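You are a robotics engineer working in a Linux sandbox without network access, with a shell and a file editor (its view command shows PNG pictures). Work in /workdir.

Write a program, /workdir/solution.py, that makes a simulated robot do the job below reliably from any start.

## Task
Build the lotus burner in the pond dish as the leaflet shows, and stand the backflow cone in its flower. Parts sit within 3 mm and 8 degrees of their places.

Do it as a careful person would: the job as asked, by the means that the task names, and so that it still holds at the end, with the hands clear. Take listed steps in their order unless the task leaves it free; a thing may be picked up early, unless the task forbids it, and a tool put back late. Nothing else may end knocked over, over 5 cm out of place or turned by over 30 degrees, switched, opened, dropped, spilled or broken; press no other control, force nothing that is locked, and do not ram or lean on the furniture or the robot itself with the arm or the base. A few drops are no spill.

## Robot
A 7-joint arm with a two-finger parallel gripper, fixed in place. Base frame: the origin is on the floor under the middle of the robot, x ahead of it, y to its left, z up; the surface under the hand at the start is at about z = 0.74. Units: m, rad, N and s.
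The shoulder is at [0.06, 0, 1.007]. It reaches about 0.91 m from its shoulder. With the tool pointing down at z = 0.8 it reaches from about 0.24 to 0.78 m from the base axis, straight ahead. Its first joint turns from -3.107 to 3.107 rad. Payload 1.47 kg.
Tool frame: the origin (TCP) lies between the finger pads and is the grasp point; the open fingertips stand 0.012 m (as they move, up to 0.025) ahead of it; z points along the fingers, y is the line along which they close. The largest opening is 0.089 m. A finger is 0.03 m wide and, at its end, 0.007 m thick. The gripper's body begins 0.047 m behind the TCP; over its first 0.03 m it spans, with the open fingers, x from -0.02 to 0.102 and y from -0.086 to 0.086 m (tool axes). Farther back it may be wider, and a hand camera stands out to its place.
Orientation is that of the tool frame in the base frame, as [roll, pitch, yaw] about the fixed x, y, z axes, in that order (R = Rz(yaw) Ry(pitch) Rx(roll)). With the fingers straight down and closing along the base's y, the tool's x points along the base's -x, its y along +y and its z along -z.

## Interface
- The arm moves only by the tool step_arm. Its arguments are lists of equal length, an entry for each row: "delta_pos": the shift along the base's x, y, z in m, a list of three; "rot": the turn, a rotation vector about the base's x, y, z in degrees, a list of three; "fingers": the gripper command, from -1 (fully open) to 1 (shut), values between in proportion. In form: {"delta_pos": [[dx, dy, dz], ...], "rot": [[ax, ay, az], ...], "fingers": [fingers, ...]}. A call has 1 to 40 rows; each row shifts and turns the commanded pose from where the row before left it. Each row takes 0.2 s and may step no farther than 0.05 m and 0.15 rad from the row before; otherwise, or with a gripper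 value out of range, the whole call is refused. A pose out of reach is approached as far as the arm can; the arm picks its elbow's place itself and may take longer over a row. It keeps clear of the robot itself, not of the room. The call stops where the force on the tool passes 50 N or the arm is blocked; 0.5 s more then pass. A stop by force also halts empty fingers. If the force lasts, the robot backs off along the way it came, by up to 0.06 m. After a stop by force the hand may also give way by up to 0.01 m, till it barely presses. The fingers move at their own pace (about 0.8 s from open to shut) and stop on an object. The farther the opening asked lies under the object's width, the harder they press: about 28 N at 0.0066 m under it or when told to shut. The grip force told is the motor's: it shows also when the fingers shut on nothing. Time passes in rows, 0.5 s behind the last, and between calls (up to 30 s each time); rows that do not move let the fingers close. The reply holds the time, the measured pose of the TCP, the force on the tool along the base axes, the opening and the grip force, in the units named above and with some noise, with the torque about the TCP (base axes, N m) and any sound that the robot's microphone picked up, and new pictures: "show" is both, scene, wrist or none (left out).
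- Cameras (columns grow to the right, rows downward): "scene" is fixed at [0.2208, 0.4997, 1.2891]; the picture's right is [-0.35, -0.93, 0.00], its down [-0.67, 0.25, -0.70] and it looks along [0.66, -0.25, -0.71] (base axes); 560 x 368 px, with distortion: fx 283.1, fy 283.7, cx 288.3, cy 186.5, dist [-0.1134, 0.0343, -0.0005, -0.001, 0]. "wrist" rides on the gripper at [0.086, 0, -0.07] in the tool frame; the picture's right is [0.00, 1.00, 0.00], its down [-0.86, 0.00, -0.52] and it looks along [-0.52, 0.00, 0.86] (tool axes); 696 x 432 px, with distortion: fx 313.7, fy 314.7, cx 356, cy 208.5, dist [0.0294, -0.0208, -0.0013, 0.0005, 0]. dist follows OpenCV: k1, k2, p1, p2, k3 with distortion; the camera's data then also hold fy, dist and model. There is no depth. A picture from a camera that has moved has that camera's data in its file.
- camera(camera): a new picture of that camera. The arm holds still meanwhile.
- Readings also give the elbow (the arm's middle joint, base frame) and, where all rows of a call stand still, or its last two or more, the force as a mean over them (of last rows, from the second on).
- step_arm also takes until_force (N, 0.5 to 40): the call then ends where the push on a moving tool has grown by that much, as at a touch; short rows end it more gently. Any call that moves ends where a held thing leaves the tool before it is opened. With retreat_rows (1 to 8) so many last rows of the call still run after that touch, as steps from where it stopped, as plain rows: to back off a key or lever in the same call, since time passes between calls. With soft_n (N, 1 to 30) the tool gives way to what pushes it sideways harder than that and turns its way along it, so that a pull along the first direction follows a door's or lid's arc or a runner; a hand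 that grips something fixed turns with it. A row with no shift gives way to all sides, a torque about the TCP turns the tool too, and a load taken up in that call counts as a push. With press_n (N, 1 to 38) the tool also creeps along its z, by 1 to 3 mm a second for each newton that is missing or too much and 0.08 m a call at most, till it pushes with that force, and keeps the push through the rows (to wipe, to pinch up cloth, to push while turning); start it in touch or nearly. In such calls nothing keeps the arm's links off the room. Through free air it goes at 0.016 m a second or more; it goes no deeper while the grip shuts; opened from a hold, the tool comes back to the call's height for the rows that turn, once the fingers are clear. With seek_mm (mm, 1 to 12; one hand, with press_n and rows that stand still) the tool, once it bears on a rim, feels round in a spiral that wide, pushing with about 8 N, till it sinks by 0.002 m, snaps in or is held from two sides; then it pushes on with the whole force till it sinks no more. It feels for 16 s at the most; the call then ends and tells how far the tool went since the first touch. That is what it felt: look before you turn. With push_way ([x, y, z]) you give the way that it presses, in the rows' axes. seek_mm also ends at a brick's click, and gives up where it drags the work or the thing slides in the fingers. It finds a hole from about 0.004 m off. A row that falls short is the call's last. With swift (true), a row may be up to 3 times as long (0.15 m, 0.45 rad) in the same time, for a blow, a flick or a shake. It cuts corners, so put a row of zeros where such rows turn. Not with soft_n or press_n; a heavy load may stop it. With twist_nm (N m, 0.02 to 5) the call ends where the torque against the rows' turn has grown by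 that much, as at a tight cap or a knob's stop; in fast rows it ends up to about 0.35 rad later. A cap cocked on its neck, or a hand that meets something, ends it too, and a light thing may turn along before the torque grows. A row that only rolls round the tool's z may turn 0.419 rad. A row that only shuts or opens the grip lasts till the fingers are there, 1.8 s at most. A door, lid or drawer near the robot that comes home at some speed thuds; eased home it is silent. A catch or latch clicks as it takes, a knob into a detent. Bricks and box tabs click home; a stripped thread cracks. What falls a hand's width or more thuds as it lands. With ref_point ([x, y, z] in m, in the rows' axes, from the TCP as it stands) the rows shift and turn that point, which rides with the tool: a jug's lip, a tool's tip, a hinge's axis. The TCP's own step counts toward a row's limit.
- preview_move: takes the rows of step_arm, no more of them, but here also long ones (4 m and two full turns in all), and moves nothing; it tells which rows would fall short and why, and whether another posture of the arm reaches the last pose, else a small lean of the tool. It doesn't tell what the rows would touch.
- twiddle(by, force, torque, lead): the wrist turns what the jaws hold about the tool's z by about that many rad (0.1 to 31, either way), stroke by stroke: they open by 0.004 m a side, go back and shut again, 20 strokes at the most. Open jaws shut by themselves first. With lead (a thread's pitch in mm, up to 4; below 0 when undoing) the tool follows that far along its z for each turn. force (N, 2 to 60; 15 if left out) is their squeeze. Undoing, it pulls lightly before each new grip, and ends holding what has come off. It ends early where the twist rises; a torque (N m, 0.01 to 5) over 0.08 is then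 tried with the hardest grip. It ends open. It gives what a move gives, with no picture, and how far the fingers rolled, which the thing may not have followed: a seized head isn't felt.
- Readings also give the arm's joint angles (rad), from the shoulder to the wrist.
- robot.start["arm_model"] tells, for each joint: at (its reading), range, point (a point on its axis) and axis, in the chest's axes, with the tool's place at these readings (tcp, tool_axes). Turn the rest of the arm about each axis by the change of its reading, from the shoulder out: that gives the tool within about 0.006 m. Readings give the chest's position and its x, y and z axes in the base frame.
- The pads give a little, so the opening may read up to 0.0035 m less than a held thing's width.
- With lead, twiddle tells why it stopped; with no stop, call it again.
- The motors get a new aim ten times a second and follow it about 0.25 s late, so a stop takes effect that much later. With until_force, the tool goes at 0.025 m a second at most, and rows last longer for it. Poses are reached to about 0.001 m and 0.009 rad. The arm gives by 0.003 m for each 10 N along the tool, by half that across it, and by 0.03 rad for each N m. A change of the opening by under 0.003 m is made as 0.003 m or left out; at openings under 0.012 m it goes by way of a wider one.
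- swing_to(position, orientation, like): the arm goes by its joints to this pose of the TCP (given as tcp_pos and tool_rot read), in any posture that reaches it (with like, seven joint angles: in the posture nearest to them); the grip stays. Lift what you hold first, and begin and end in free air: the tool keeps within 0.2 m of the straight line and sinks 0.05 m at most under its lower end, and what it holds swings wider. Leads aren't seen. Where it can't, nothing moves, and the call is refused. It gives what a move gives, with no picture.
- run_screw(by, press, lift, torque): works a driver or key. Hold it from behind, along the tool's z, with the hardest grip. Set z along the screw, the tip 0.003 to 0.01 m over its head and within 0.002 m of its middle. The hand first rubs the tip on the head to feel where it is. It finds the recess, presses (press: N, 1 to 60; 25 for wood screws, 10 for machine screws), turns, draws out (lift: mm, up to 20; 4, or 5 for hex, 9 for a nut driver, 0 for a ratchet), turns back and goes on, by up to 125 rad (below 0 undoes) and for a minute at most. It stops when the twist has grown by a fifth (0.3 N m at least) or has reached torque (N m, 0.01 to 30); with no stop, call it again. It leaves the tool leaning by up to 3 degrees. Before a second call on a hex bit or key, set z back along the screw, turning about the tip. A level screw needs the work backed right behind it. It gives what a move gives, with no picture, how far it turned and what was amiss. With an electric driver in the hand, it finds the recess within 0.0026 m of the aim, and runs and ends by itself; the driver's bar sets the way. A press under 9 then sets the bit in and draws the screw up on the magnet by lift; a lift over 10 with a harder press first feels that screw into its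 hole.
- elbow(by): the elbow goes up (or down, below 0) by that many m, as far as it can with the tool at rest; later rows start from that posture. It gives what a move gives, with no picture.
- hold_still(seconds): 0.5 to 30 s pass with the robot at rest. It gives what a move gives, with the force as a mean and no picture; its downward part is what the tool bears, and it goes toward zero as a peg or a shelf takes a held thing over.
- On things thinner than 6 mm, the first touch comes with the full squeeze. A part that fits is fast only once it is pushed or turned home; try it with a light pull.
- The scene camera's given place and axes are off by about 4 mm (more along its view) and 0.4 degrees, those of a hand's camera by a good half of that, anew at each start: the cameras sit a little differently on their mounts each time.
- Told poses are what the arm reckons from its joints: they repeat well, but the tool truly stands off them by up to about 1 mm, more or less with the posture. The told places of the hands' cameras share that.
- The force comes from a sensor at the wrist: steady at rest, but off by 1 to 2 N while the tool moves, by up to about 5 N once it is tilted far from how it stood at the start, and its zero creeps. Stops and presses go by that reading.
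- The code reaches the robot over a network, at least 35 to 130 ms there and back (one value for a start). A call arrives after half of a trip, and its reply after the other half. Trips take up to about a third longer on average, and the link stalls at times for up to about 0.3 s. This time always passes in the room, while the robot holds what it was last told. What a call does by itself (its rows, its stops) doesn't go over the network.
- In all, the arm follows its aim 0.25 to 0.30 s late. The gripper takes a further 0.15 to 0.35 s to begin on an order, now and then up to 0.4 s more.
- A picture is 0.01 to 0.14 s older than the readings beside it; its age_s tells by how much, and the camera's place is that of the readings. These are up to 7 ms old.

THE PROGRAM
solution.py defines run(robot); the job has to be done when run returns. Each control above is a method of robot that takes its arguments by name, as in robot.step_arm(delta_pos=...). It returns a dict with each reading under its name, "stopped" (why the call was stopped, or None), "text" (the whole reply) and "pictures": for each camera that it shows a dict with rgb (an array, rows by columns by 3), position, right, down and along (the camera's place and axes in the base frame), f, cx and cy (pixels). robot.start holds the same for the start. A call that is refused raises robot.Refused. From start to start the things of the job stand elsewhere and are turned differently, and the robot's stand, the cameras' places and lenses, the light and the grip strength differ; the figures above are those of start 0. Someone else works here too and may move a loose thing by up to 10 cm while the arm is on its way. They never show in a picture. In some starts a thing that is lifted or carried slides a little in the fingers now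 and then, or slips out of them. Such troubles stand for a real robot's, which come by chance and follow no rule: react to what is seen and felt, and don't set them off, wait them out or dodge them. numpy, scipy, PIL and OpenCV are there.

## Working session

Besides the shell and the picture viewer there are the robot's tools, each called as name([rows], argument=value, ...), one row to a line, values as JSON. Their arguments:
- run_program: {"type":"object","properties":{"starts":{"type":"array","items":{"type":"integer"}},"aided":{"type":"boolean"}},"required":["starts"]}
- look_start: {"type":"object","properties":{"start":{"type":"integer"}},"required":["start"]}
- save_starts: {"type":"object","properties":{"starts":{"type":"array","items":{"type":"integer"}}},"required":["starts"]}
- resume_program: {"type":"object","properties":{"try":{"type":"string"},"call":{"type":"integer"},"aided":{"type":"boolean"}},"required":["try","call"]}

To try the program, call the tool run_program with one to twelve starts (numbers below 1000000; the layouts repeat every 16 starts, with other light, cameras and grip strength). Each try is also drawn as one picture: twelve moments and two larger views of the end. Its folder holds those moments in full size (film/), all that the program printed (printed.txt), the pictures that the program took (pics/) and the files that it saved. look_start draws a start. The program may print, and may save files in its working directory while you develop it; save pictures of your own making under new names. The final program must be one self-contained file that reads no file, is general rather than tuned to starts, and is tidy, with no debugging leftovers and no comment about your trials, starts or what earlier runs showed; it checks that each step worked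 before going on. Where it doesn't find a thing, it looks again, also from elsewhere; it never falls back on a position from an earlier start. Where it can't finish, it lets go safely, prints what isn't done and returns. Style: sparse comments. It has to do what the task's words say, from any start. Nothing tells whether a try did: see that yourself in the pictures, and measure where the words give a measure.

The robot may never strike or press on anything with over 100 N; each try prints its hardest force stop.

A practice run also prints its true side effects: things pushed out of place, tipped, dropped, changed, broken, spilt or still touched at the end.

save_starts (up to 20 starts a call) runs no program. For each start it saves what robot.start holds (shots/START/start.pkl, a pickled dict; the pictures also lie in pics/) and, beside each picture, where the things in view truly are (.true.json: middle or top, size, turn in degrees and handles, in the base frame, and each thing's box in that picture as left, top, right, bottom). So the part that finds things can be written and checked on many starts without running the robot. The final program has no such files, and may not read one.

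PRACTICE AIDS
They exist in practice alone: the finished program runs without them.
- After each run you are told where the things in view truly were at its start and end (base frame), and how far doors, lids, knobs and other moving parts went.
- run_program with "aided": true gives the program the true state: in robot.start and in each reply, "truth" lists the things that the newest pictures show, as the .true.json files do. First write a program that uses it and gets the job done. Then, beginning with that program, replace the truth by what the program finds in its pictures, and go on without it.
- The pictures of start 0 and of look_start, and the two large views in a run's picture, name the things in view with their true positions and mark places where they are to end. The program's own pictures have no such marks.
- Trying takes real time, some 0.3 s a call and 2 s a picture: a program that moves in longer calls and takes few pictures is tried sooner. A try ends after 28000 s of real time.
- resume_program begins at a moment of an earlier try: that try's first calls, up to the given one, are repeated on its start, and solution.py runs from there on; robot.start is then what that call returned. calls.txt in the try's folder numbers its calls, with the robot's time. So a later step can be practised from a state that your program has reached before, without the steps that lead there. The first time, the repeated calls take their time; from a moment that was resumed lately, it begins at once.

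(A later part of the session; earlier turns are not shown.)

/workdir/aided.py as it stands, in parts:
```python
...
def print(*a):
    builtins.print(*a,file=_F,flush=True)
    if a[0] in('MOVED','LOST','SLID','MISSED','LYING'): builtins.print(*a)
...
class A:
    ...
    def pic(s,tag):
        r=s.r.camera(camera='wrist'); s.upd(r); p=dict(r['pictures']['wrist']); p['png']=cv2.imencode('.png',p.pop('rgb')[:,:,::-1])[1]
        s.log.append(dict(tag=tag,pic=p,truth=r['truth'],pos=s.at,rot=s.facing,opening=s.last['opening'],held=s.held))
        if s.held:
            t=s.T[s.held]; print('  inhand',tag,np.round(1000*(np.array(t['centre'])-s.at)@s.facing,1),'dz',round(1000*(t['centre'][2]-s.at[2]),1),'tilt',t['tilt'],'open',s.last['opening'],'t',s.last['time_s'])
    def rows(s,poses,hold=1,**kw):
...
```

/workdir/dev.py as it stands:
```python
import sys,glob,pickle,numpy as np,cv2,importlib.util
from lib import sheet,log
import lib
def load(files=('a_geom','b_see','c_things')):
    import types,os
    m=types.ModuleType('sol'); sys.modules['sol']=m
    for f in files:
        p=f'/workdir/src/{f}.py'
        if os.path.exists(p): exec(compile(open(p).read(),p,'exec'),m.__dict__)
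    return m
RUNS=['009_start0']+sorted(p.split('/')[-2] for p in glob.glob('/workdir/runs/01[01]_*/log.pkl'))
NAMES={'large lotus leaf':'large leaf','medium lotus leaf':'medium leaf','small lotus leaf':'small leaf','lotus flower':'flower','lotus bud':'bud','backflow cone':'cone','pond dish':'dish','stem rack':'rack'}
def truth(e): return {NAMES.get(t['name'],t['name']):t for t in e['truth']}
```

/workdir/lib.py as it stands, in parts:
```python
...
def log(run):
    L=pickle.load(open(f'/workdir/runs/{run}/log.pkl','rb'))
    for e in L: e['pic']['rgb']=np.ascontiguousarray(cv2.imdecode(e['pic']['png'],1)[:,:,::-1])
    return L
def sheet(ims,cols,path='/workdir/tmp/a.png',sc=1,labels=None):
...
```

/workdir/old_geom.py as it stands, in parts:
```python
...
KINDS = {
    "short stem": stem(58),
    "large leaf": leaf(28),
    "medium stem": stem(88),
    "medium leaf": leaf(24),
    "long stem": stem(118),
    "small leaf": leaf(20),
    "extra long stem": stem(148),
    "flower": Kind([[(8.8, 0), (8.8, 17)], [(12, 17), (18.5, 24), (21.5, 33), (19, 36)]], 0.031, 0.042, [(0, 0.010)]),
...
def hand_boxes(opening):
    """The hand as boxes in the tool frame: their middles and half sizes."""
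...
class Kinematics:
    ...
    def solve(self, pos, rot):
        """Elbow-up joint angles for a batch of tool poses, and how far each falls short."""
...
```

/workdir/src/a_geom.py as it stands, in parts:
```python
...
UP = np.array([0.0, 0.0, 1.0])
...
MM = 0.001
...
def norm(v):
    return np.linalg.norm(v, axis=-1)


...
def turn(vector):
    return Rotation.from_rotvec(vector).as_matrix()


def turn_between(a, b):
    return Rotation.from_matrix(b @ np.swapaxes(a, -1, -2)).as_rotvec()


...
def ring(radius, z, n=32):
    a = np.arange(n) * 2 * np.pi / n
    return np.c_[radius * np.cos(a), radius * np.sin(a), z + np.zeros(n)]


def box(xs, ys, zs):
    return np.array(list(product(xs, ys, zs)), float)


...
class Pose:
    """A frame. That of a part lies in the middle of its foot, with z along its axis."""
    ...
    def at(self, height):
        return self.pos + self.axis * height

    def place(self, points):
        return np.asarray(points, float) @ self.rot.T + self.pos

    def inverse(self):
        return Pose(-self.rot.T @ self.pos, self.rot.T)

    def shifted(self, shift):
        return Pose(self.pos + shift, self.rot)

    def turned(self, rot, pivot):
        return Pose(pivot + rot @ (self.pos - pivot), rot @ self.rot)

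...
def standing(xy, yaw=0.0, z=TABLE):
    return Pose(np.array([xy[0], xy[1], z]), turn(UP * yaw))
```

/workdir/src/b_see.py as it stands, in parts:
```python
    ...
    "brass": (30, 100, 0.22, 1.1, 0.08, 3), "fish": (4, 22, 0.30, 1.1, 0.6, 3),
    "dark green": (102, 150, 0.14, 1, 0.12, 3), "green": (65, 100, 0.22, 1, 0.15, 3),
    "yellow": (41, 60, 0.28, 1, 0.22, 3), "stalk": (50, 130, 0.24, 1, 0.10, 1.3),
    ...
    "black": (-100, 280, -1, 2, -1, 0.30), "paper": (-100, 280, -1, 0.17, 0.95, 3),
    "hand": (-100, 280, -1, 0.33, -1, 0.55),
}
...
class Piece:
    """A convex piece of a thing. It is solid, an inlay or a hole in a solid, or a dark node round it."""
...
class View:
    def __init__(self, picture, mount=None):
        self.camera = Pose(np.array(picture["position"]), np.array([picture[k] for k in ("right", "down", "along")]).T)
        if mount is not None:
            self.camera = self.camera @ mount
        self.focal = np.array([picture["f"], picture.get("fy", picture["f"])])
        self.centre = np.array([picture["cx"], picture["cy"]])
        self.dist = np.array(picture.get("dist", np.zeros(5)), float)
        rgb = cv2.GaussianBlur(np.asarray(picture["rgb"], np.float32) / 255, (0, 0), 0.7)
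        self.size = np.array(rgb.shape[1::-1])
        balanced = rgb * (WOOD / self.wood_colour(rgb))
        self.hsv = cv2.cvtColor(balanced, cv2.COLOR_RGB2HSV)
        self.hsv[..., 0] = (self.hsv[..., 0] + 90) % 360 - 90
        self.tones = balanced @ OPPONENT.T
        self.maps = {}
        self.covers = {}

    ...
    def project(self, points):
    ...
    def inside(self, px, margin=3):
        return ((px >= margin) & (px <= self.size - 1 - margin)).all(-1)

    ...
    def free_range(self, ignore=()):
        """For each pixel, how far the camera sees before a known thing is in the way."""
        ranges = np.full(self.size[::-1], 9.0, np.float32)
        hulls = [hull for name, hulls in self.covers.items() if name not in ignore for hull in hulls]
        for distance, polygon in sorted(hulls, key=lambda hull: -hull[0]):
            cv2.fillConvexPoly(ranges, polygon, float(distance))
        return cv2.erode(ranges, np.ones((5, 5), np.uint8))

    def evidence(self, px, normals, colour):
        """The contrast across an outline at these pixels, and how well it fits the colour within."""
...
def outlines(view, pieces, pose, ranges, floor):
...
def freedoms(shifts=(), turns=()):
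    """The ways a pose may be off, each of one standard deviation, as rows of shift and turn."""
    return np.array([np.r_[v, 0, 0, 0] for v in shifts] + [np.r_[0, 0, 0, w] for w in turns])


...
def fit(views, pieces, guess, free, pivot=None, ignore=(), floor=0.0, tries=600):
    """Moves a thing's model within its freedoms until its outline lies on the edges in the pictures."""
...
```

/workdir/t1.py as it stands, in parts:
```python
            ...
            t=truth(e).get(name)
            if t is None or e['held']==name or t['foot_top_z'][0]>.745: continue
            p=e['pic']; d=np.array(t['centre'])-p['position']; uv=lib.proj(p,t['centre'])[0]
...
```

View /workdir/tmp/a.png

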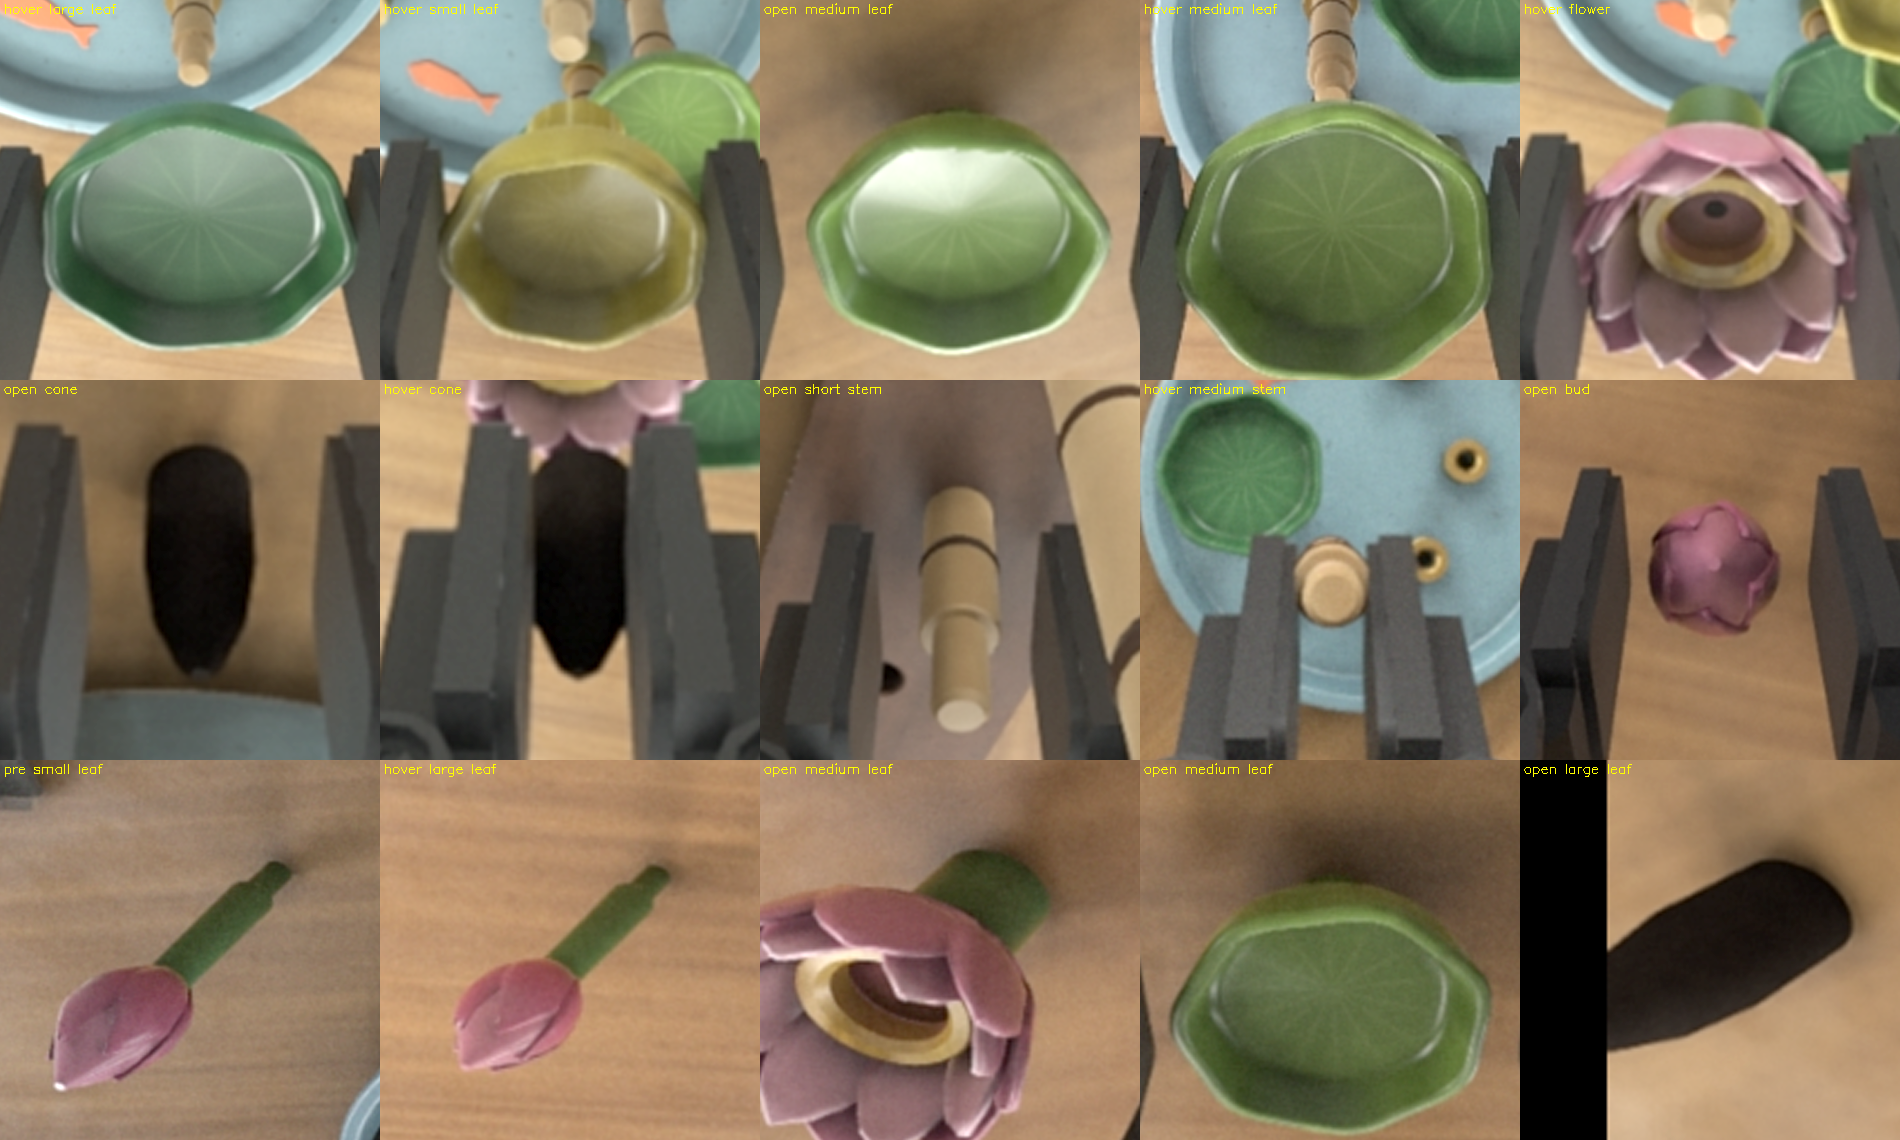

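```bash
cd /workdir
cat > bundle.py <<'E'
from dev import *
import os,time
S=load(['a_geom','b_see']); O=load.__globals__['importlib'].import_module('old_geom'); S=load(['a_geom','b_see'])
from sol import Piece,Pose,ring,box,View,turn,UP,MM,norm
P0=dict(s1x=30,s1y=-35.5,s2x=42.3,s2y=7.2,s3x=12.6,s3y=39.8,s4x=-29.8,s4y=28.8,s5x=-51.7,s5y=-15.6,sr=9,sz=14,hr=4.3,hz=32,dr=95.5,dz=26,dr2=92,dz2=12,
 fx=-27,fy=-51,fa=14,fb=6,fth=-.45,fz=16,
 br=6,pr=4,pr2=3.2,n1=15,n2=15,n3=15,n4=15,np2=30,np3=30,np4=30,
 hubr=9,lr1=28,lr2=24,lr3=20,la=1,lz=28,lw=0.3,lph=0,lb=3,lbz=18,
 fhr=8.8,fr1=14,fz1=17,fr2=20,fz2=24,fr3=21.3,fz3=32,fr4=18,fz4=36,gr=11.5,gz=28,dotr=1.6,dotz=22,
 ur=5,u0=5.5,uz0=49,u1=9.5,u2=11,u3=8.5,u4=1.2,
 c0=7.5,c1=6.6,c2=4.5,c3=1.3,cz1=17,cz2=26,
 tx=15,ty=7,tz=12,px=15,pz=11.5,nx=-14,nz=11.5,mx=-14,ox=15,oy=13,oz=0,ox2=15,ox3=15)
def lathe(prof,n=32): return np.vstack([ring(r,z,n) for r,z in prof])*MM
def shape(name,p):
    g=type('g',(),p)
    if name=='dish':
        out=[Piece('glaze',lathe([(g.dr,g.dz),(g.dr2,g.dz2)],96),weight=.3)]
        for i in range(1,6):
            c=np.array([p[f's{i}x'],p[f's{i}y'],0])*MM
            out+=[Piece('brass',lathe([(g.sr,g.sz),(g.sr,34)])+c),Piece('black',lathe([(g.hr,g.hz)])+c,'inlay')]
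        return out+[Piece('fish',((ring(1,0)*[g.fa,g.fb,0])@turn(UP*g.fth).T+[g.fx,g.fy,g.fz])*MM,weight=.4)]
    if 'stem' in name:
        k=['short stem','medium stem','long stem','extra long stem'].index(name)+1; L=28+30*k
        return [Piece('bamboo',lathe([(g.pr2,0),(g.pr,1.5),(g.pr,14)])),Piece('bamboo',lathe([(g.br,14),(g.br,L-14)])),Piece('bamboo',lathe([(g.pr,L-14),(g.pr,L-1.5),(g.pr2,L)]))]+[Piece('node',lathe([(6.1,L-14-p[f'n{k}']-j*p.get(f'np{k}',0))]),'node') for j in range(k)]
    if 'leaf' in name:
        k=['large leaf','medium leaf','small leaf'].index(name); R=p[f'lr{k+1}']; c=['dark green','green','yellow'][k]
        w=np.cos(7*np.arange(56)*2*np.pi/56+g.lph)
        return [Piece(c,lathe([(g.hubr,0),(g.hubr,17)])),Piece(c,np.vstack([lathe([(R-g.lb,g.lbz)],56),ring(R+g.la*w,g.lz+g.lw*w,56)*MM]))]
    if name=='flower':
        return [Piece('stalk',lathe([(g.fhr,0),(g.fhr,17)])),Piece('pink',lathe([(g.fr1,g.fz1),(g.fr2,g.fz2),(g.fr3,g.fz3),(g.fr4,g.fz4)]),weight=.5),Piece('gold',lathe([(g.gr,g.gz)]),'inlay')]
    if name=='bud':
        return [Piece('stalk',lathe([(g.pr2,0),(g.pr,1.5),(g.pr,14)])),Piece('stalk',lathe([(g.ur,14),(g.ur,g.uz0)])),Piece('pink',lathe([(g.u0,g.uz0),(g.u1,54),(g.u2,62),(g.u3,71),(g.u4,81)]))]
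    if name=='cone': return [Piece('black',lathe([(g.c0,0),(g.c1,g.cz1),(g.c2,g.cz2),(g.c3,34)]))]
def cover(v,e,T,p):
    for n,t in T.items():
        if n in('leaflet','rack','dish'): continue
        v.cover(n,shape(n,p),tpose(t))
    m,h=O.hand_boxes(e['opening']); v.cover('hand',[Piece('hand',a+b*box((-1,1),(-1,1),(-1,1))) for a,b in list(zip(m,h))[6:]],Pose(e['pos'],e['rot']))
def tpose(t): return S.standing(t['centre'],np.radians(t['yaw']),t['foot_top_z'][0])
def mountpose(m): return Pose(m[:3],turn(m[3:]))
def matches(v,pieces,pose,ignore,floor,width):
    along=np.arange(-7,7.1,.5)[:,None]; out=[]
    for l in S.outlines(v,pieces,pose,v.free_range(ignore),floor):
        px=v.project(pose.place(l.points)); c,s=v.evidence(px+along[...,None]*l.normals,l.normals,l.piece.colour)
        b,h,a=c[:-2],c[1:-1],c[2:]; off=along[1:-1]+.25*np.clip((a-b)/np.maximum(2*h-b-a,1e-6),-1,1); pk=s[1:-1]*((h>=b)&(h>a))
        pull=pk**2*np.exp(-.5*(off/width)**2); j=pull.argmax(0); r=np.arange(len(j)); w=pull[j,r]/(pull[j,r]+.08)*l.weight
        k=w>.05
        if k.any(): out.append(([i for i,q in enumerate(pieces) if q is l.piece][0],l.normals[k],((px+off[j,r][:,None]*l.normals)*l.normals).sum(1)[k],w[k]))
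    return out
def resid(v,pieces,pose,M):
    return np.concatenate([(v.project(pose.place(pieces[i].points))@n.T).max(0)-d for i,n,d,w in M])
if __name__=='__main__':
    names=sys.argv[1].split(','); st=pickle.load(open('tmp/bundle.pkl','rb')) if os.path.exists('tmp/bundle.pkl') else dict(p={},mount={})
    p={**P0,**st['p']}; mount={r:st['mount'].get(r,np.zeros(6)) for r in RUNS}; fixm='dish' not in names
    for a in sys.argv[2:]: k,x=a.split('='); p[k]=float(x)
    logs={r:pickle.load(open(f'runs/{r}/log.pkl','rb')) for r in RUNS}
    obs=[]
    for r in RUNS:
        for i,e in enumerate(logs[r]):
            T=truth(e)
            for n in names:
                if n not in T or T[n]['tilt']>1: continue
                if n=='dish': ok=e['tag']=='survey' or (e['tag'].split()[0] in('hover','post') and e['tag'].split(' ',1)[1] in('short stem','large leaf','medium stem','long stem'))
                else: ok=e['tag'] in('pre '+n,'open '+n,'post '+n,'hover '+n) or (n in('bud','cone') and T[n]['foot_top_z'][0]<.745 and e['tag'].startswith('pre') and norm(np.array(T[n]['centre'])-e['pic']['position'])<.24)
                if ok: obs.append(dict(r=r,e=e,n=n,T=T,d=np.zeros(6)))
    for it in range(4):
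        keys=None; rows=[]
        for o in obs:
            e,n=o['e'],o['n']; pic=dict(e['pic']); pic['rgb']=cv2.imdecode(pic['png'],1)[:,:,::-1]; v=View(pic); cam=v.camera; v.camera=cam@mountpose(mount[o['r']]); cover(v,e,o['T'],p)
            pcs=shape(n,p); base=tpose(o['T'][n]); floor=0
            if 'stem' in n and e['held']!=n: floor=.76 if base.pos[2]<.75 else .774
            if n=='bud' and e['held']!=n and base.pos[2]>.75: floor=.774
            if n=='cone' and base.pos[2]>.9 and e['held']!=n: continue
            ign=(n,'hand') if e['held']==n else (n,)
            post=lambda d:base.turned(turn(d[3:]),base.at(.02)).shifted(d[:3])
            if it==0 and n=='dish' and not st['mount']:
                f=S.fit([v],pcs,base,S.freedoms(np.eye(3)*.002),ignore=ign); o['d'][:3]=f.pose.pos-base.pos
            M=matches(v,pcs,post(o['d']),ign,floor,[2.5,1.5,1.2,1.2][it])
            if not M: continue
            w=np.concatenate([m[3] for m in M]); r0=resid(v,pcs,post(o['d']),M)
            if w.sum()<10: continue
            if 'keys' not in o: o['keys']=[k for k in p if any(np.abs(a.points-b.points).max()>0 for a,b in zip(pcs,shape(n,{**p,k:p[k]+.01})))]
            Jp=np.array([(resid(v,shape(n,{**p,k:p[k]+.01}),post(o['d']),M)-r0)/.01 for k in o['keys']]).T
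            Jd=np.array([(resid(v,pcs,post(o['d']+x*1e-5),M)-r0)/1e-5 for x in np.eye(6)]).T
            Jm=[]
            for x in np.eye(6): v.camera=cam@mountpose(mount[o['r']]+x*1e-5); Jm.append((resid(v,pcs,post(o['d']),M)-r0)/1e-5)
            rows.append((o,r0,w*.5,Jp,np.array(Jm).T,Jd))
        K=[k for k in p if any(k in x[0]['keys'] for x in rows)]; N=len(K)+6*len(RUNS); A=np.zeros((N,N)); b=np.zeros(N); back=[]
        for o,r0,w,Jp,Jm,Jd in rows:
            idx=[K.index(k) for k in o['keys']]+list(len(K)+6*RUNS.index(o['r'])+np.arange(6)); J=np.c_[Jp,Jm*(not fixm)]
            sd=np.array([.0006,.0006,.0005,.001,.001,.006]) if o['n']=='dish' else np.array([.0007,.0007,.0005,.008,.008,.01])
            D=np.linalg.inv(Jd.T@(Jd*w[:,None])+np.diag(sd**-2)); C=J.T@(Jd*w[:,None]); gd=Jd.T@(w*r0)+o['d']/sd**2
            A[np.ix_(idx,idx)]+=J.T@(J*w[:,None])-C@D@C.T; b[idx]+=J.T@(w*r0)-C@D@gd; back.append((o,idx,D,C,gd))
        sm=np.tile([.0016]*3+[.0035]*3,len(RUNS)); sp=np.array([.1 if k in('fth','lph') else .5 for k in K])
        A+=np.diag(np.r_[sp**-2,sm**-2]); b[len(K):]+=np.concatenate([mount[r] for r in RUNS])/sm**2*(not fixm)
        x=-np.linalg.solve(A,b)
        for k,d in zip(K,x): p[k]+=d
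        for i,r in enumerate(RUNS): mount[r]=mount[r]+x[len(K)+6*i:len(K)+6*i+6]
        for o,idx,D,C,gd in back: o['d']=o['d']-D@(gd+C.T@x[idx])
        print(it,len(rows),'rms',round(np.sqrt(sum((x[1]**2*x[2]).sum() for x in rows)/sum(x[2].sum() for x in rows)),2),flush=True)
    print({k:round(float(p[k]),2) for k in K})
    for n in names:
        D=np.array([x[0]['d'] for x in rows if x[0]['n']==n]); print(n,'offs mean',(D.mean(0)*1000).round(2),'sd',(D.std(0)*1000).round(2))
    if not fixm:
        Mm=np.array([mount[r] for r in RUNS])*1000; print('mount mean',Mm.mean(0).round(2),'sd',Mm.std(0).round(2))
    st=pickle.load(open('tmp/bundle.pkl','rb')) if os.path.exists('tmp/bundle.pkl') else dict(p={},mount={})
    st['p'].update({k:p[k] for k in K})
    if not fixm: st['mount']=mount
    pickle.dump(st,open('tmp/bundle.pkl','wb'))
E
time python bundle.py dish
```

```text
0 207 rms 1.19
1 207 rms 0.59
2 207 rms 0.5
3 207 rms 0.49
{'s1x': 30.02, 's1y': -35.97, 's2x': 42.98, 's2y': 7.03, 's3x': 12.96, 's3y': 40.04, 's4x': -30.06, 's4y': 28.97, 's5x': -52.0, 's5y': -16.06, 'sr': 8.73, 'sz': 15.74, 'hr': 4.19, 'hz': 32.51, 'dr': 97.59, 'dz': 26.75, 'dr2': 90.5, 'dz2': 11.33, 'fx': -24.43, 'fy': -54.24, 'fa': 14.07, 'fb': 6.41, 'fth': -0.38, 'fz': 16.82}
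dish offs mean [-0.01  0.05  0.03 -0.04 -0.02 -0.03] sd [0.36 0.43 0.13 0.05 0.06 2.02]
mount mean [ 0.01 -0.75  0.46 -0.45  1.1  -0.26] sd [1.35 1.01 2.15 2.67 2.24 2.21]
real	1m29.146s
user	1m27.051s
sys	0m2.090s
```

```bash
cd /workdir && export OMP_NUM_THREADS=1 OPENBLAS_NUM_THREADS=1; cat > t2.py <<'E'
from bundle import *
st=pickle.load(open('tmp/bundle.pkl','rb')); p={**P0,**st['p']}
for a in sys.argv[1:]: k,x=a.split('='); p[k]=float(x)
ims=[];labs=[]
def crop(run,tag,name,R):
    L=log(run); e=[x for x in L if x['tag']==tag][-1]; t=truth(e)[name]; v=View(e['pic'],mountpose(st['mount'][run]))
    c=np.array(t['centre']); uv=v.project(c); r=R*314/((c-v.camera.pos)@v.camera.axis); k=190/r
    M=np.array([[k,0,190-k*uv[0]],[0,k,190-k*uv[1]]]); im=cv2.warpAffine(e['pic']['rgb'],M,(380,380),flags=cv2.INTER_CUBIC); im=np.clip((im/255.)**0.8*1.15*255,0,255).astype(np.uint8)
    for l in S.outlines(v,shape(name,p),tpose(t),v.free_range(),0):
        for q in v.project(tpose(t).place(l.points)): cv2.circle(im,tuple(((q-uv)*k+190).round().astype(int)),1,(0,0,255),-1)
    ims.append(im); labs.append(tag)
for a in [('011_start8','open large leaf','large leaf',.036),('011_start8','open small leaf','small leaf',.03),('011_start8','open medium leaf','medium leaf',.033),('011_start8','open flower','flower',.03),('011_start8','open cone','cone',.024),
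 ('011_start8','hover short stem','short stem',.03),('011_start7','hover medium stem','medium stem',.04),('011_start7','open long stem','long stem',.05),('011_start7','open extra long stem','extra long stem',.06),('011_start15','pre small leaf','bud',.05)]: crop(*a)
sheet(ims,5,'tmp/a.png',1,labs)
E
python t2.py
```

```text
(no output)
```

View /workdir/tmp/a.png

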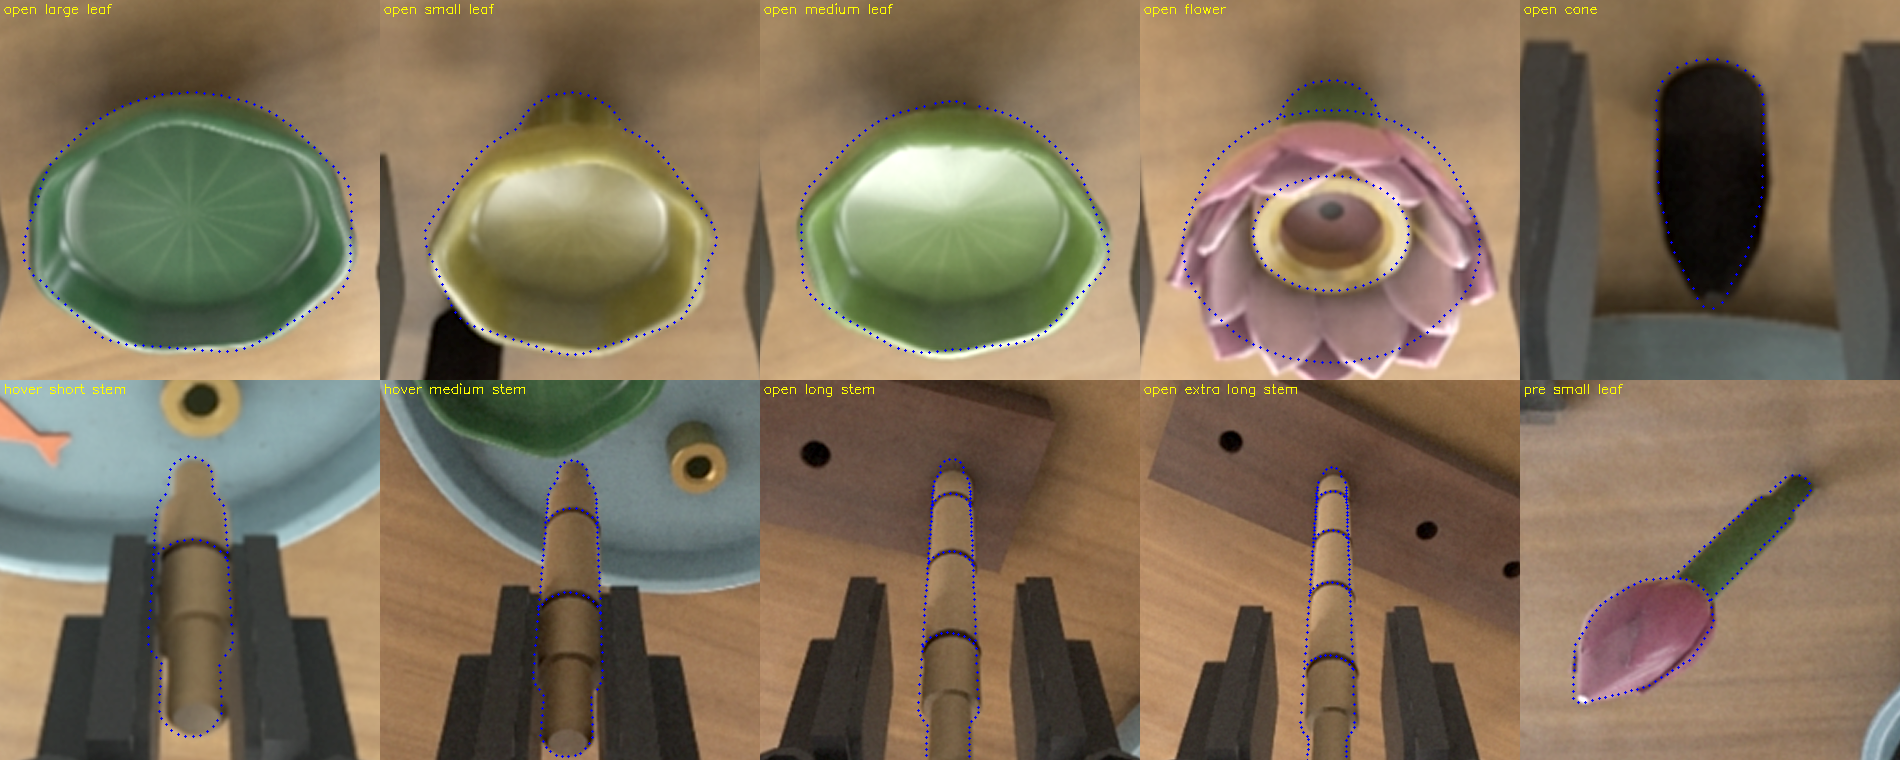

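```bash
cd /workdir && export OMP_NUM_THREADS=1 OPENBLAS_NUM_THREADS=1; cat > t3.py <<'E'
from bundle import *
st=pickle.load(open('tmp/bundle.pkl','rb')); p={**P0,**st['p']}; p['la']=.8
out={}; ims=[]
for run in RUNS[7:]:
    L=log(run)
    for n in ['large leaf','medium leaf','small leaf']:
        e=[x for x in L if x['tag']=='pre '+n][-1]; v=View(e['pic'],mountpose(st['mount'][run])); b=tpose(truth(e)[n])
        f=S.fit([v],shape(n,p),b,S.freedoms(np.eye(3)*.001,[UP*.4])); out.setdefault(n,[]).append(round(np.degrees(S.turn_between(b.rot,f.pose.rot)[2])))
    if len(ims)<5:
        e=[x for x in L if x['tag']=='hover bud'][-1]; t=truth(e).get('flower'); v=View(e['pic'],mountpose(st['mount'][run])); pp=dict(e['pic'],position=v.camera.pos,right=v.camera.rot[:,0],down=v.camera.rot[:,1],along=v.camera.rot[:,2])
        if t and v.inside(v.project(np.array(t['centre'])),40): ims.append(lib.top(pp,t['centre'],t['foot_top_z'][0]+.034,half=.03,res=.00015,yaw=np.radians(t['yaw']),grid=.01)[:,:,::-1])
print(out); sheet(ims,5)
E
python t3.py
```

```text
{'large leaf': [13, 13, 12, 13, 12, 12, 12, 13, 13, 13, 13, 12], 'medium leaf': [12, 13, 13, 13, 13, 12, 12, 12, 13, 13, 12, 13], 'small leaf': [11, 12, 13, 12, 13, 12, 14, 13, 12, 13, 11, 11]}
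```

View /workdir/tmp/a.png

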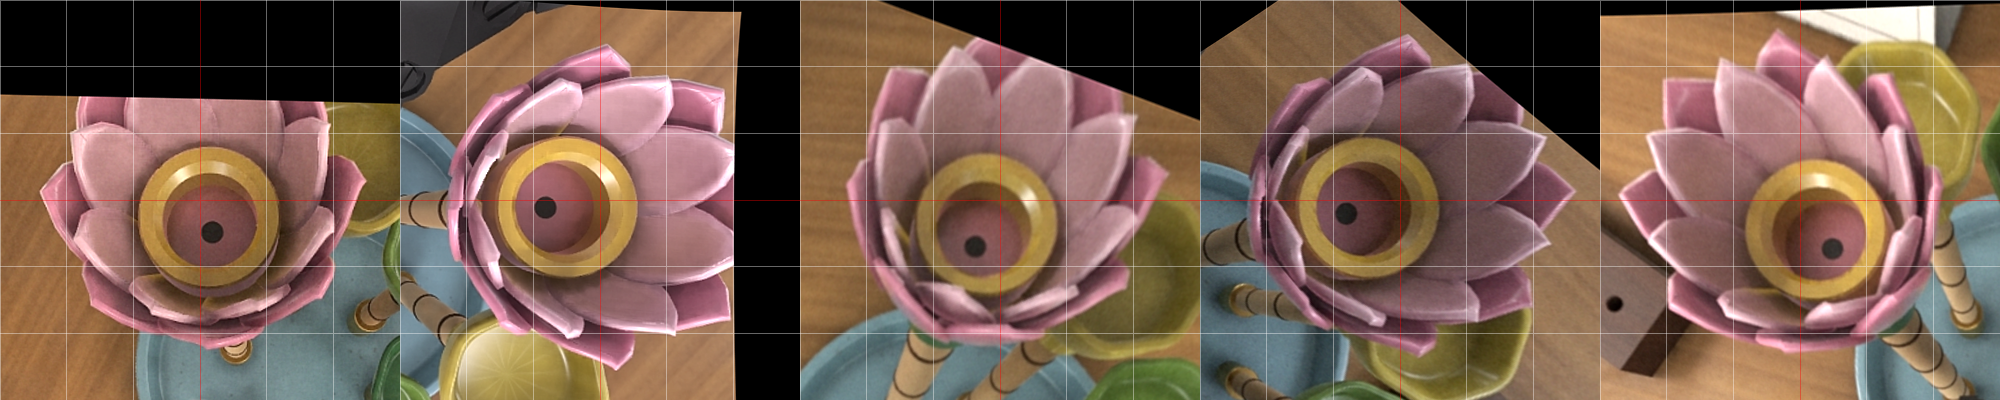

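```bash
cd /workdir && export OMP_NUM_THREADS=1 OPENBLAS_NUM_THREADS=1; python - <<'E'
s=open('bundle.py').read()
s=s.replace("la=1,lz=28,lw=0.3,lph=0,","la=.8,lz=28,lw=0.3,lph=-1.5708,o1r=18.5,o1z=25,o2r=20.8,o2z=31,o2w=5,o3r=22,o3z=35.5,i2r=17,i2z=32,i2w=4,i3r=18.5,i3z=36,fph=.1,")
old=s[s.index("        return [Piece('stalk',lathe([(g.fhr"):s.index("    if name=='bud'")]
s=s.replace(old,"""        outer=np.array([(g.o1r-1.5,-7,g.o1z),(g.o1r-1.5,7,g.o1z),(g.o1r,0,g.o1z),(g.o2r,-g.o2w,g.o2z),(g.o2r,g.o2w,g.o2z),(g.o3r,0,g.o3z)])*MM
        inner=np.array([(13,-6,24),(13,6,24),(g.i2r,-g.i2w,g.i2z),(g.i2r,g.i2w,g.i2z),(g.i3r,0,g.i3z)])*MM
        pet=[Piece('pink',(inner if k%2 else outer)@turn(UP*(g.fph+k*np.pi/8)).T,weight=.6) for k in range(16)]
        return [Piece('stalk',lathe([(g.fhr,0),(g.fhr,17)])),Piece('pink',lathe([(g.fr1,g.fz1),(g.fr2,g.fz2),(17,30)]),weight=.6),Piece('gold',lathe([(g.gr,g.gz)]),'inlay'),Piece('dot',lathe([(g.dotr,g.dotz)]),'inlay',2)]+pet
""").replace("fr1=14,fz1=17,fr2=20,fz2=24","fr1=12,fz1=18,fr2=18.5,fz2=25").replace("k in('fth','lph')","k in('fth','lph','fph')")
open('bundle.py','w').write(s)
s=open('src/b_see.py').read()
s=s.replace('''    "hand": (-100''','''    "dot": (-100, 280, -1, 2, -1, 0.45), "hand": (-100''')
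open('src/b_see.py','w').write(s)
E
(python bundle.py "large leaf,medium leaf,small leaf,cone,bud" > tmp/b1.txt &  python bundle.py "flower,short stem,medium stem,long stem,extra long stem" > tmp/b2.txt; wait); cat tmp/b1.txt tmp/b2.txt
```

```text
0 330 rms 1.5
1 330 rms 0.72
2 330 rms 0.61
3 330 rms 0.59
{'pr': 3.84, 'pr2': 3.63, 'hubr': 8.48, 'lr1': 27.95, 'lr2': 24.11, 'lr3': 20.11, 'la': 0.71, 'lz': 28.29, 'lw': 0.09, 'lph': -1.59, 'lb': 2.66, 'lbz': 19.97, 'ur': 5.3, 'u0': 4.82, 'uz0': 48.87, 'u1': 9.89, 'u2': 11.71, 'u3': 9.09, 'u4': 0.87, 'c0': 7.04, 'c1': 7.55, 'c2': 4.91, 'c3': 1.35, 'cz1': 15.99, 'cz2': 27.94}
large leaf offs mean [-0.12 -0.08 -0.06 -0.41  1.1  -1.02] sd [0.58 0.51 0.52 6.18 3.94 2.86]
medium leaf offs mean [-0.07 -0.05 -0.01 -2.79  0.09 -0.08] sd [0.41 0.49 0.31 5.1  4.58 2.02]
small leaf offs mean [-0.14 -0.    0.02 -0.8   1.34  0.04] sd [0.46 0.37 0.39 3.19 3.46 1.91]
cone offs mean [-0.16 -0.08  0.02  0.4   0.82 -0.12] sd [0.5  0.51 0.18 2.15 1.88 0.24]
bud offs mean [ 0.15  0.05  0.01 -0.35  0.9  -0.02] sd [0.41 0.45 0.18 2.62 2.27 0.88]
0 318 rms 1.49
1 317 rms 0.76
2 317 rms 0.62
3 317 rms 0.61
{'br': 6.03, 'pr': 4.02, 'pr2': 3.36, 'n1': 14.6, 'n2': 14.62, 'n3': 14.46, 'n4': 14.63, 'np2': 30.11, 'np3': 29.99, 'np4': 30.19, 'o1r': 17.47, 'o1z': 23.81, 'o2r': 20.77, 'o2z': 30.7, 'o2w': 6.86, 'o3r': 22.75, 'o3z': 37.28, 'i2r': 17.36, 'i2z': 33.15, 'i2w': 4.86, 'i3r': 19.62, 'i3z': 37.11, 'fph': 0.06, 'fhr': 8.81, 'fr1': 12.0, 'fz1': 18.0, 'fr2': 17.61, 'fz2': 22.7, 'gr': 11.59, 'gz': 28.08, 'dotr': 1.8, 'dotz': 22.19}
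flower offs mean [-0.17 -0.17  0.04  1.73 -1.64 -0.02] sd [0.44 0.42 0.2  2.39 3.07 3.74]
short stem offs mean [-0.19 -0.07 -0.03  0.69  0.54 -0.09] sd [0.46 0.39 0.16 2.6  2.97 0.19]
medium stem offs mean [ 0.06  0.11 -0.02  0.58  0.47 -0.  ] sd [0.43 0.49 0.13 5.38 4.15 0.27]
long stem offs mean [ 0.07  0.06  0.03  0.91  0.8  -0.03] sd [0.44 0.41 0.18 4.02 3.27 0.25]
extra long stem offs mean [ 0.04  0.03 -0.   -0.17  1.13  0.05] sd [0.37 0.43 0.18 4.12 3.19 0.32]
```

```bash
cd /workdir && export OMP_NUM_THREADS=1 OPENBLAS_NUM_THREADS=1; cat > fing.py <<'E'
from bundle import *
st=pickle.load(open('tmp/bundle.pkl','rb'))
F0=dict(px=15,pz=11.5,cx=11,cz=8,nx=-15,ncx=-11,ncz=8,bx=16,by0=46.3,by1=51.4,bz=12,ty=57.4,tz=0,tx=16)
def fingers(p):
    g=type('g',(),p); w=44.35; out=[]
    pad=np.array([(x,y,z) for y in(w,g.by0) for x,z in[(g.px,g.cz),(g.cx,g.pz),(g.ncx,g.pz),(g.nx,g.ncz),(g.nx,-24),(g.px,-24)]])
    for s in(1,-1):
        k=np.array([1,s,1])*MM
        out+=[Piece('hand',pad*k),Piece('hand',box((0,g.bx),(g.by0,g.by1),(-24,g.bz))*k),Piece('hand',box((0,g.tx),(g.by0,g.ty),(-24,g.tz))*k),Piece('hand',box((-25,22),(w-3,w+30),(-50,-20))*k,weight=0)]
    return out
if __name__=='__main__':
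  p=dict(F0); V=[]
  for run in RUNS:
    for e in log(run)[:3]:
        v=View(e['pic'],mountpose(st['mount'][run])); v.camera=Pose(e['pos'],e['rot']).inverse()@v.camera; V.append((run,v,e))
  I=Pose(np.zeros(3)); K=list(p)
  for it in range(5):
    A=np.eye(len(K))/.3**2; b=np.zeros(len(K)); rs=[]
    for run,v,e in V:
        pcs=fingers(p); M=matches(v,pcs,I,(),-9,[3,2,1.5,1.2,1.2][it]); w=np.concatenate([m[3] for m in M]); r0=resid(v,pcs,I,M)
        J=np.array([(resid(v,fingers({**p,k:p[k]+.01}),I,M)-r0)/.01 for k in K]).T; A+=J.T@(J*w[:,None])*.1; b+=J.T@(w*r0)*.1; rs.append(np.sqrt(w@r0**2/w.sum()))
    for k,d in zip(K,-np.linalg.solve(A,b)): p[k]+=d
    print(np.mean(rs).round(2))
  print({k:round(float(x),2) for k,x in p.items()}); pickle.dump(p,open('tmp/fing.pkl','wb'))
  ims=[]
  for run,v,e in V[5:60:18]:
    k=3.2; im=cv2.resize(e['pic']['rgb'][245:432,110:260],None,fx=k,fy=k,interpolation=cv2.INTER_CUBIC); im=np.clip((im/255.)**0.6*1.15*255,0,255).astype(np.uint8)
    for l in S.outlines(v,fingers(p),I,v.free_range(),-9):
        for q in v.project(l.points): cv2.circle(im,tuple(((q-[110,245]+.5)*k-.5).round().astype(int)),1,(0,0,255),-1)
    ims.append(im)
  sheet(ims,3)
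E
python fing.py
```

```text
2.2
1.36
1.28
1.21
1.21
{'px': 15.36, 'pz': 10.58, 'cx': 11.84, 'cz': 8.96, 'nx': -13.86, 'ncx': -11.01, 'ncz': 8.49, 'bx': 14.73, 'by0': 46.27, 'by1': 52.54, 'bz': 11.27, 'ty': 57.59, 'tz': -1.15, 'tx': 14.99}
```

View /workdir/tmp/a.png

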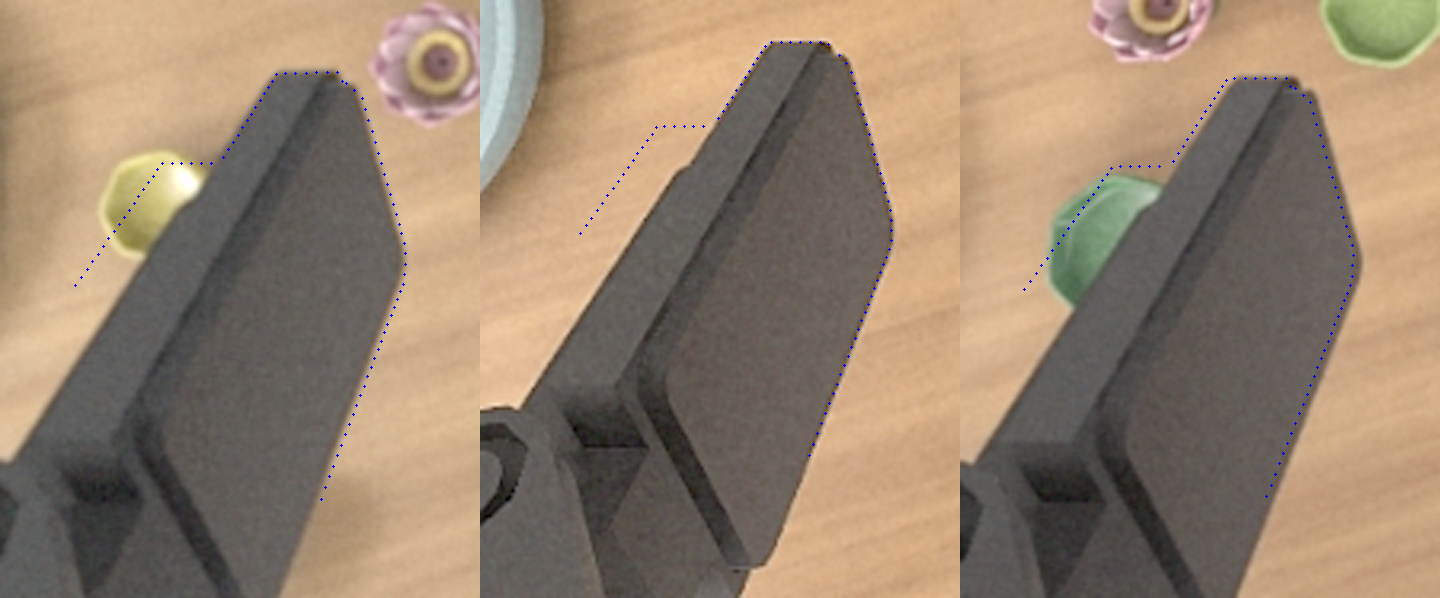

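```bash
cd /workdir && export OMP_NUM_THREADS=1 OPENBLAS_NUM_THREADS=1; sed -i 's/tz=0,tx=16)/tz=-1,tx=8)/; s/px=15,pz=11.5,cx=11,cz=8,nx=-15,ncx=-11,ncz=8,bx=16,by0=46.3,by1=51.4,bz=12/px=15.3,pz=10.6,cx=11.8,cz=9,nx=-13.9,ncx=-11,ncz=8.5,bx=14.7,by0=46.3,by1=52.5,bz=11.3/' fing.py && python fing.py | tail -2 && cat > t4.py <<'E'
from fing import *
import time
p=pickle.load(open('tmp/fing.pkl','rb')); D=[]
for run in RUNS:
    V=[]; L=log(run)[:3]
    for e in L:
        v=View(e['pic']); v.camera=Pose(e['pos'],e['rot']).inverse()@v.camera; V.append(v)
    t=time.time(); cam=V[0].camera
    f=S.fit(V,fingers(p),Pose(np.zeros(3)),S.freedoms(np.eye(3)*.002,np.eye(3)*.003),pivot=cam.pos,floor=-9)
    m=cam.inverse()@f.pose.inverse()@cam; md=mountpose(st['mount'][run])
    # apparent shift of points at the TCP and 0.1 beyond
    d=[(cam@m@md.inverse()@cam.inverse()).place([0,0,z])-[0,0,z] for z in(0.02,.12)]; D.append(np.r_[d[0],d[1]]*1000)
    print(run,round(f.support,2),round(f.seen),(m.pos*1000).round(1),(md.pos*1000).round(1),(S.turn_between(np.eye(3),m.rot)*1000).round(1),(st['mount'][run][3:]*1000).round(1),[e['opening'] for e in L][0],round(time.time()-t,2))
print(np.mean(D,0).round(2),np.std(D,0).round(2))
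E
python t4.py
```

```text
1.22
{'px': 15.19, 'pz': 10.56, 'cx': 11.98, 'cz': 9.17, 'nx': -13.84, 'ncx': -11.0, 'ncz': 8.91, 'bx': 14.23, 'by0': 46.45, 'by1': 52.95, 'bz': 11.84, 'ty': 58.23, 'tz': -0.18, 'tx': 8.43}
009_start0 0.69 480 [ 0.7 -0.2 -0.5] [ 0.3 -0.2 -0.3] [ 0.8  0.5 -1.2] [-2.2  3.7 -2.9] 0.0887 0.11
010_start1 0.67 491 [-0.2 -0.1  3.6] [-0.7 -0.1  3.8] [1.7 1.9 2.3] [2.9 3.6 3.2] 0.0888 0.11
010_start11 0.75 484 [-0.5  0.6  1.8] [-1.   0.8  1.8] [-0.2  0.7  2.8] [-1.6  1.6 -0.4] 0.0888 0.12
010_start14 0.66 481 [-0.1  1.2 -0.3] [ 0.1  0.6 -0.6] [-0.1 -0.5 -0.6] [-3.2  0.3 -1.8] 0.0888 0.12
010_start2 0.71 479 [ 2.3 -0.1 -0.6] [ 2.5  0.2 -0.8] [ 1.3 -1.1 -1.1] [ 5.2 -0.5 -1.3] 0.0888 0.11
010_start4 0.72 480 [ 2.   0.8 -0.9] [ 2.5  0.1 -0.5] [-0.7  1.6  2.3] [-4.9  2.6  3.2] 0.0888 0.1
010_start5 0.73 483 [ 1.9 -1.4 -1.2] [ 1.5 -1.6 -0.9] [1.  1.1 2.5] [-0.6  1.1  1.9] 0.0888 0.11
011_start10 0.66 482 [0.2 1.6 1.1] [0.6 1.3 0.8] [-1.3 -0.9 -0.4] [-2.7 -2.1  0.2] 0.0888 0.1
011_start12 0.73 483 [-1.7 -0.3  0.7] [-1.  -0.2  0.7] [0.3 0.9 0.4] [ 1.1  2.3 -0.2] 0.0888 0.11
011_start13 0.61 480 [-0.5 -1.3 -2.5] [-0.6 -1.4 -2.2] [ 1.5 -0.9 -0.2] [-2.  -0.2 -0. ] 0.0888 0.11
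011_start15 0.68 485 [-0.2 -1.3  0.1] [-0.3 -1.5  0.6] [ 1.1  0.6 -0.6] [ 0.4  1.7 -0.2] 0.0888 0.1
011_start17 0.68 491 [ 0.1 -1.7  3.3] [-0.5 -1.2  3.1] [0.9 0.5 3.8] [ 0.4 -0.7  5.1] 0.0889 0.12
011_start20 0.56 489 [-0.5 -2.   2.3] [-0.7 -2.3  2.1] [ 0.7 -1.5 -4.1] [-5.2 -1.5 -2.8] 0.0889 0.1
011_start3 0.69 492 [ 0.8 -1.6  2.6] [ 1.7 -1.6  2.1] [ 1.2  0.4 -2. ] [ 1.1  1.9 -2.2] 0.0888 0.1
011_start30 0.66 484 [-1.1 -0.9 -0.7] [-1.2 -1.  -0.6] [1.3 1.2 1.4] [ 1.9  5.2 -0.2] 0.0888 0.1
011_start6 0.65 487 [-1.8 -1.   3.1] [-2.2 -1.4  3.5] [1.2 1.2 1.6] [0.5 2.6 0.5] 0.0887 0.09
011_start7 0.59 483 [ 0.9 -1.9 -2.9] [ 1.8 -1.7 -3.3] [ 1.8 -1.7 -2.9] [ 0.1 -4.  -2.3] 0.089 0.11
011_start8 0.7 473 [-1.2 -0.9 -4. ] [-0.9 -1.2 -3.8] [ 0.5 -0.7 -2.4] [-2.7 -0.2 -2. ] 0.0888 0.1
011_start9 0.66 493 [-0.5 -2.   3.5] [-1.5 -2.   3.1] [ 1.8  1.1 -1.2] [ 3.1  3.4 -2.8] 0.0889 0.11
[ 0.04 -0.09  0.05  0.16 -0.15  0.04] [0.25 0.49 0.34 0.4  0.52 0.35]
```

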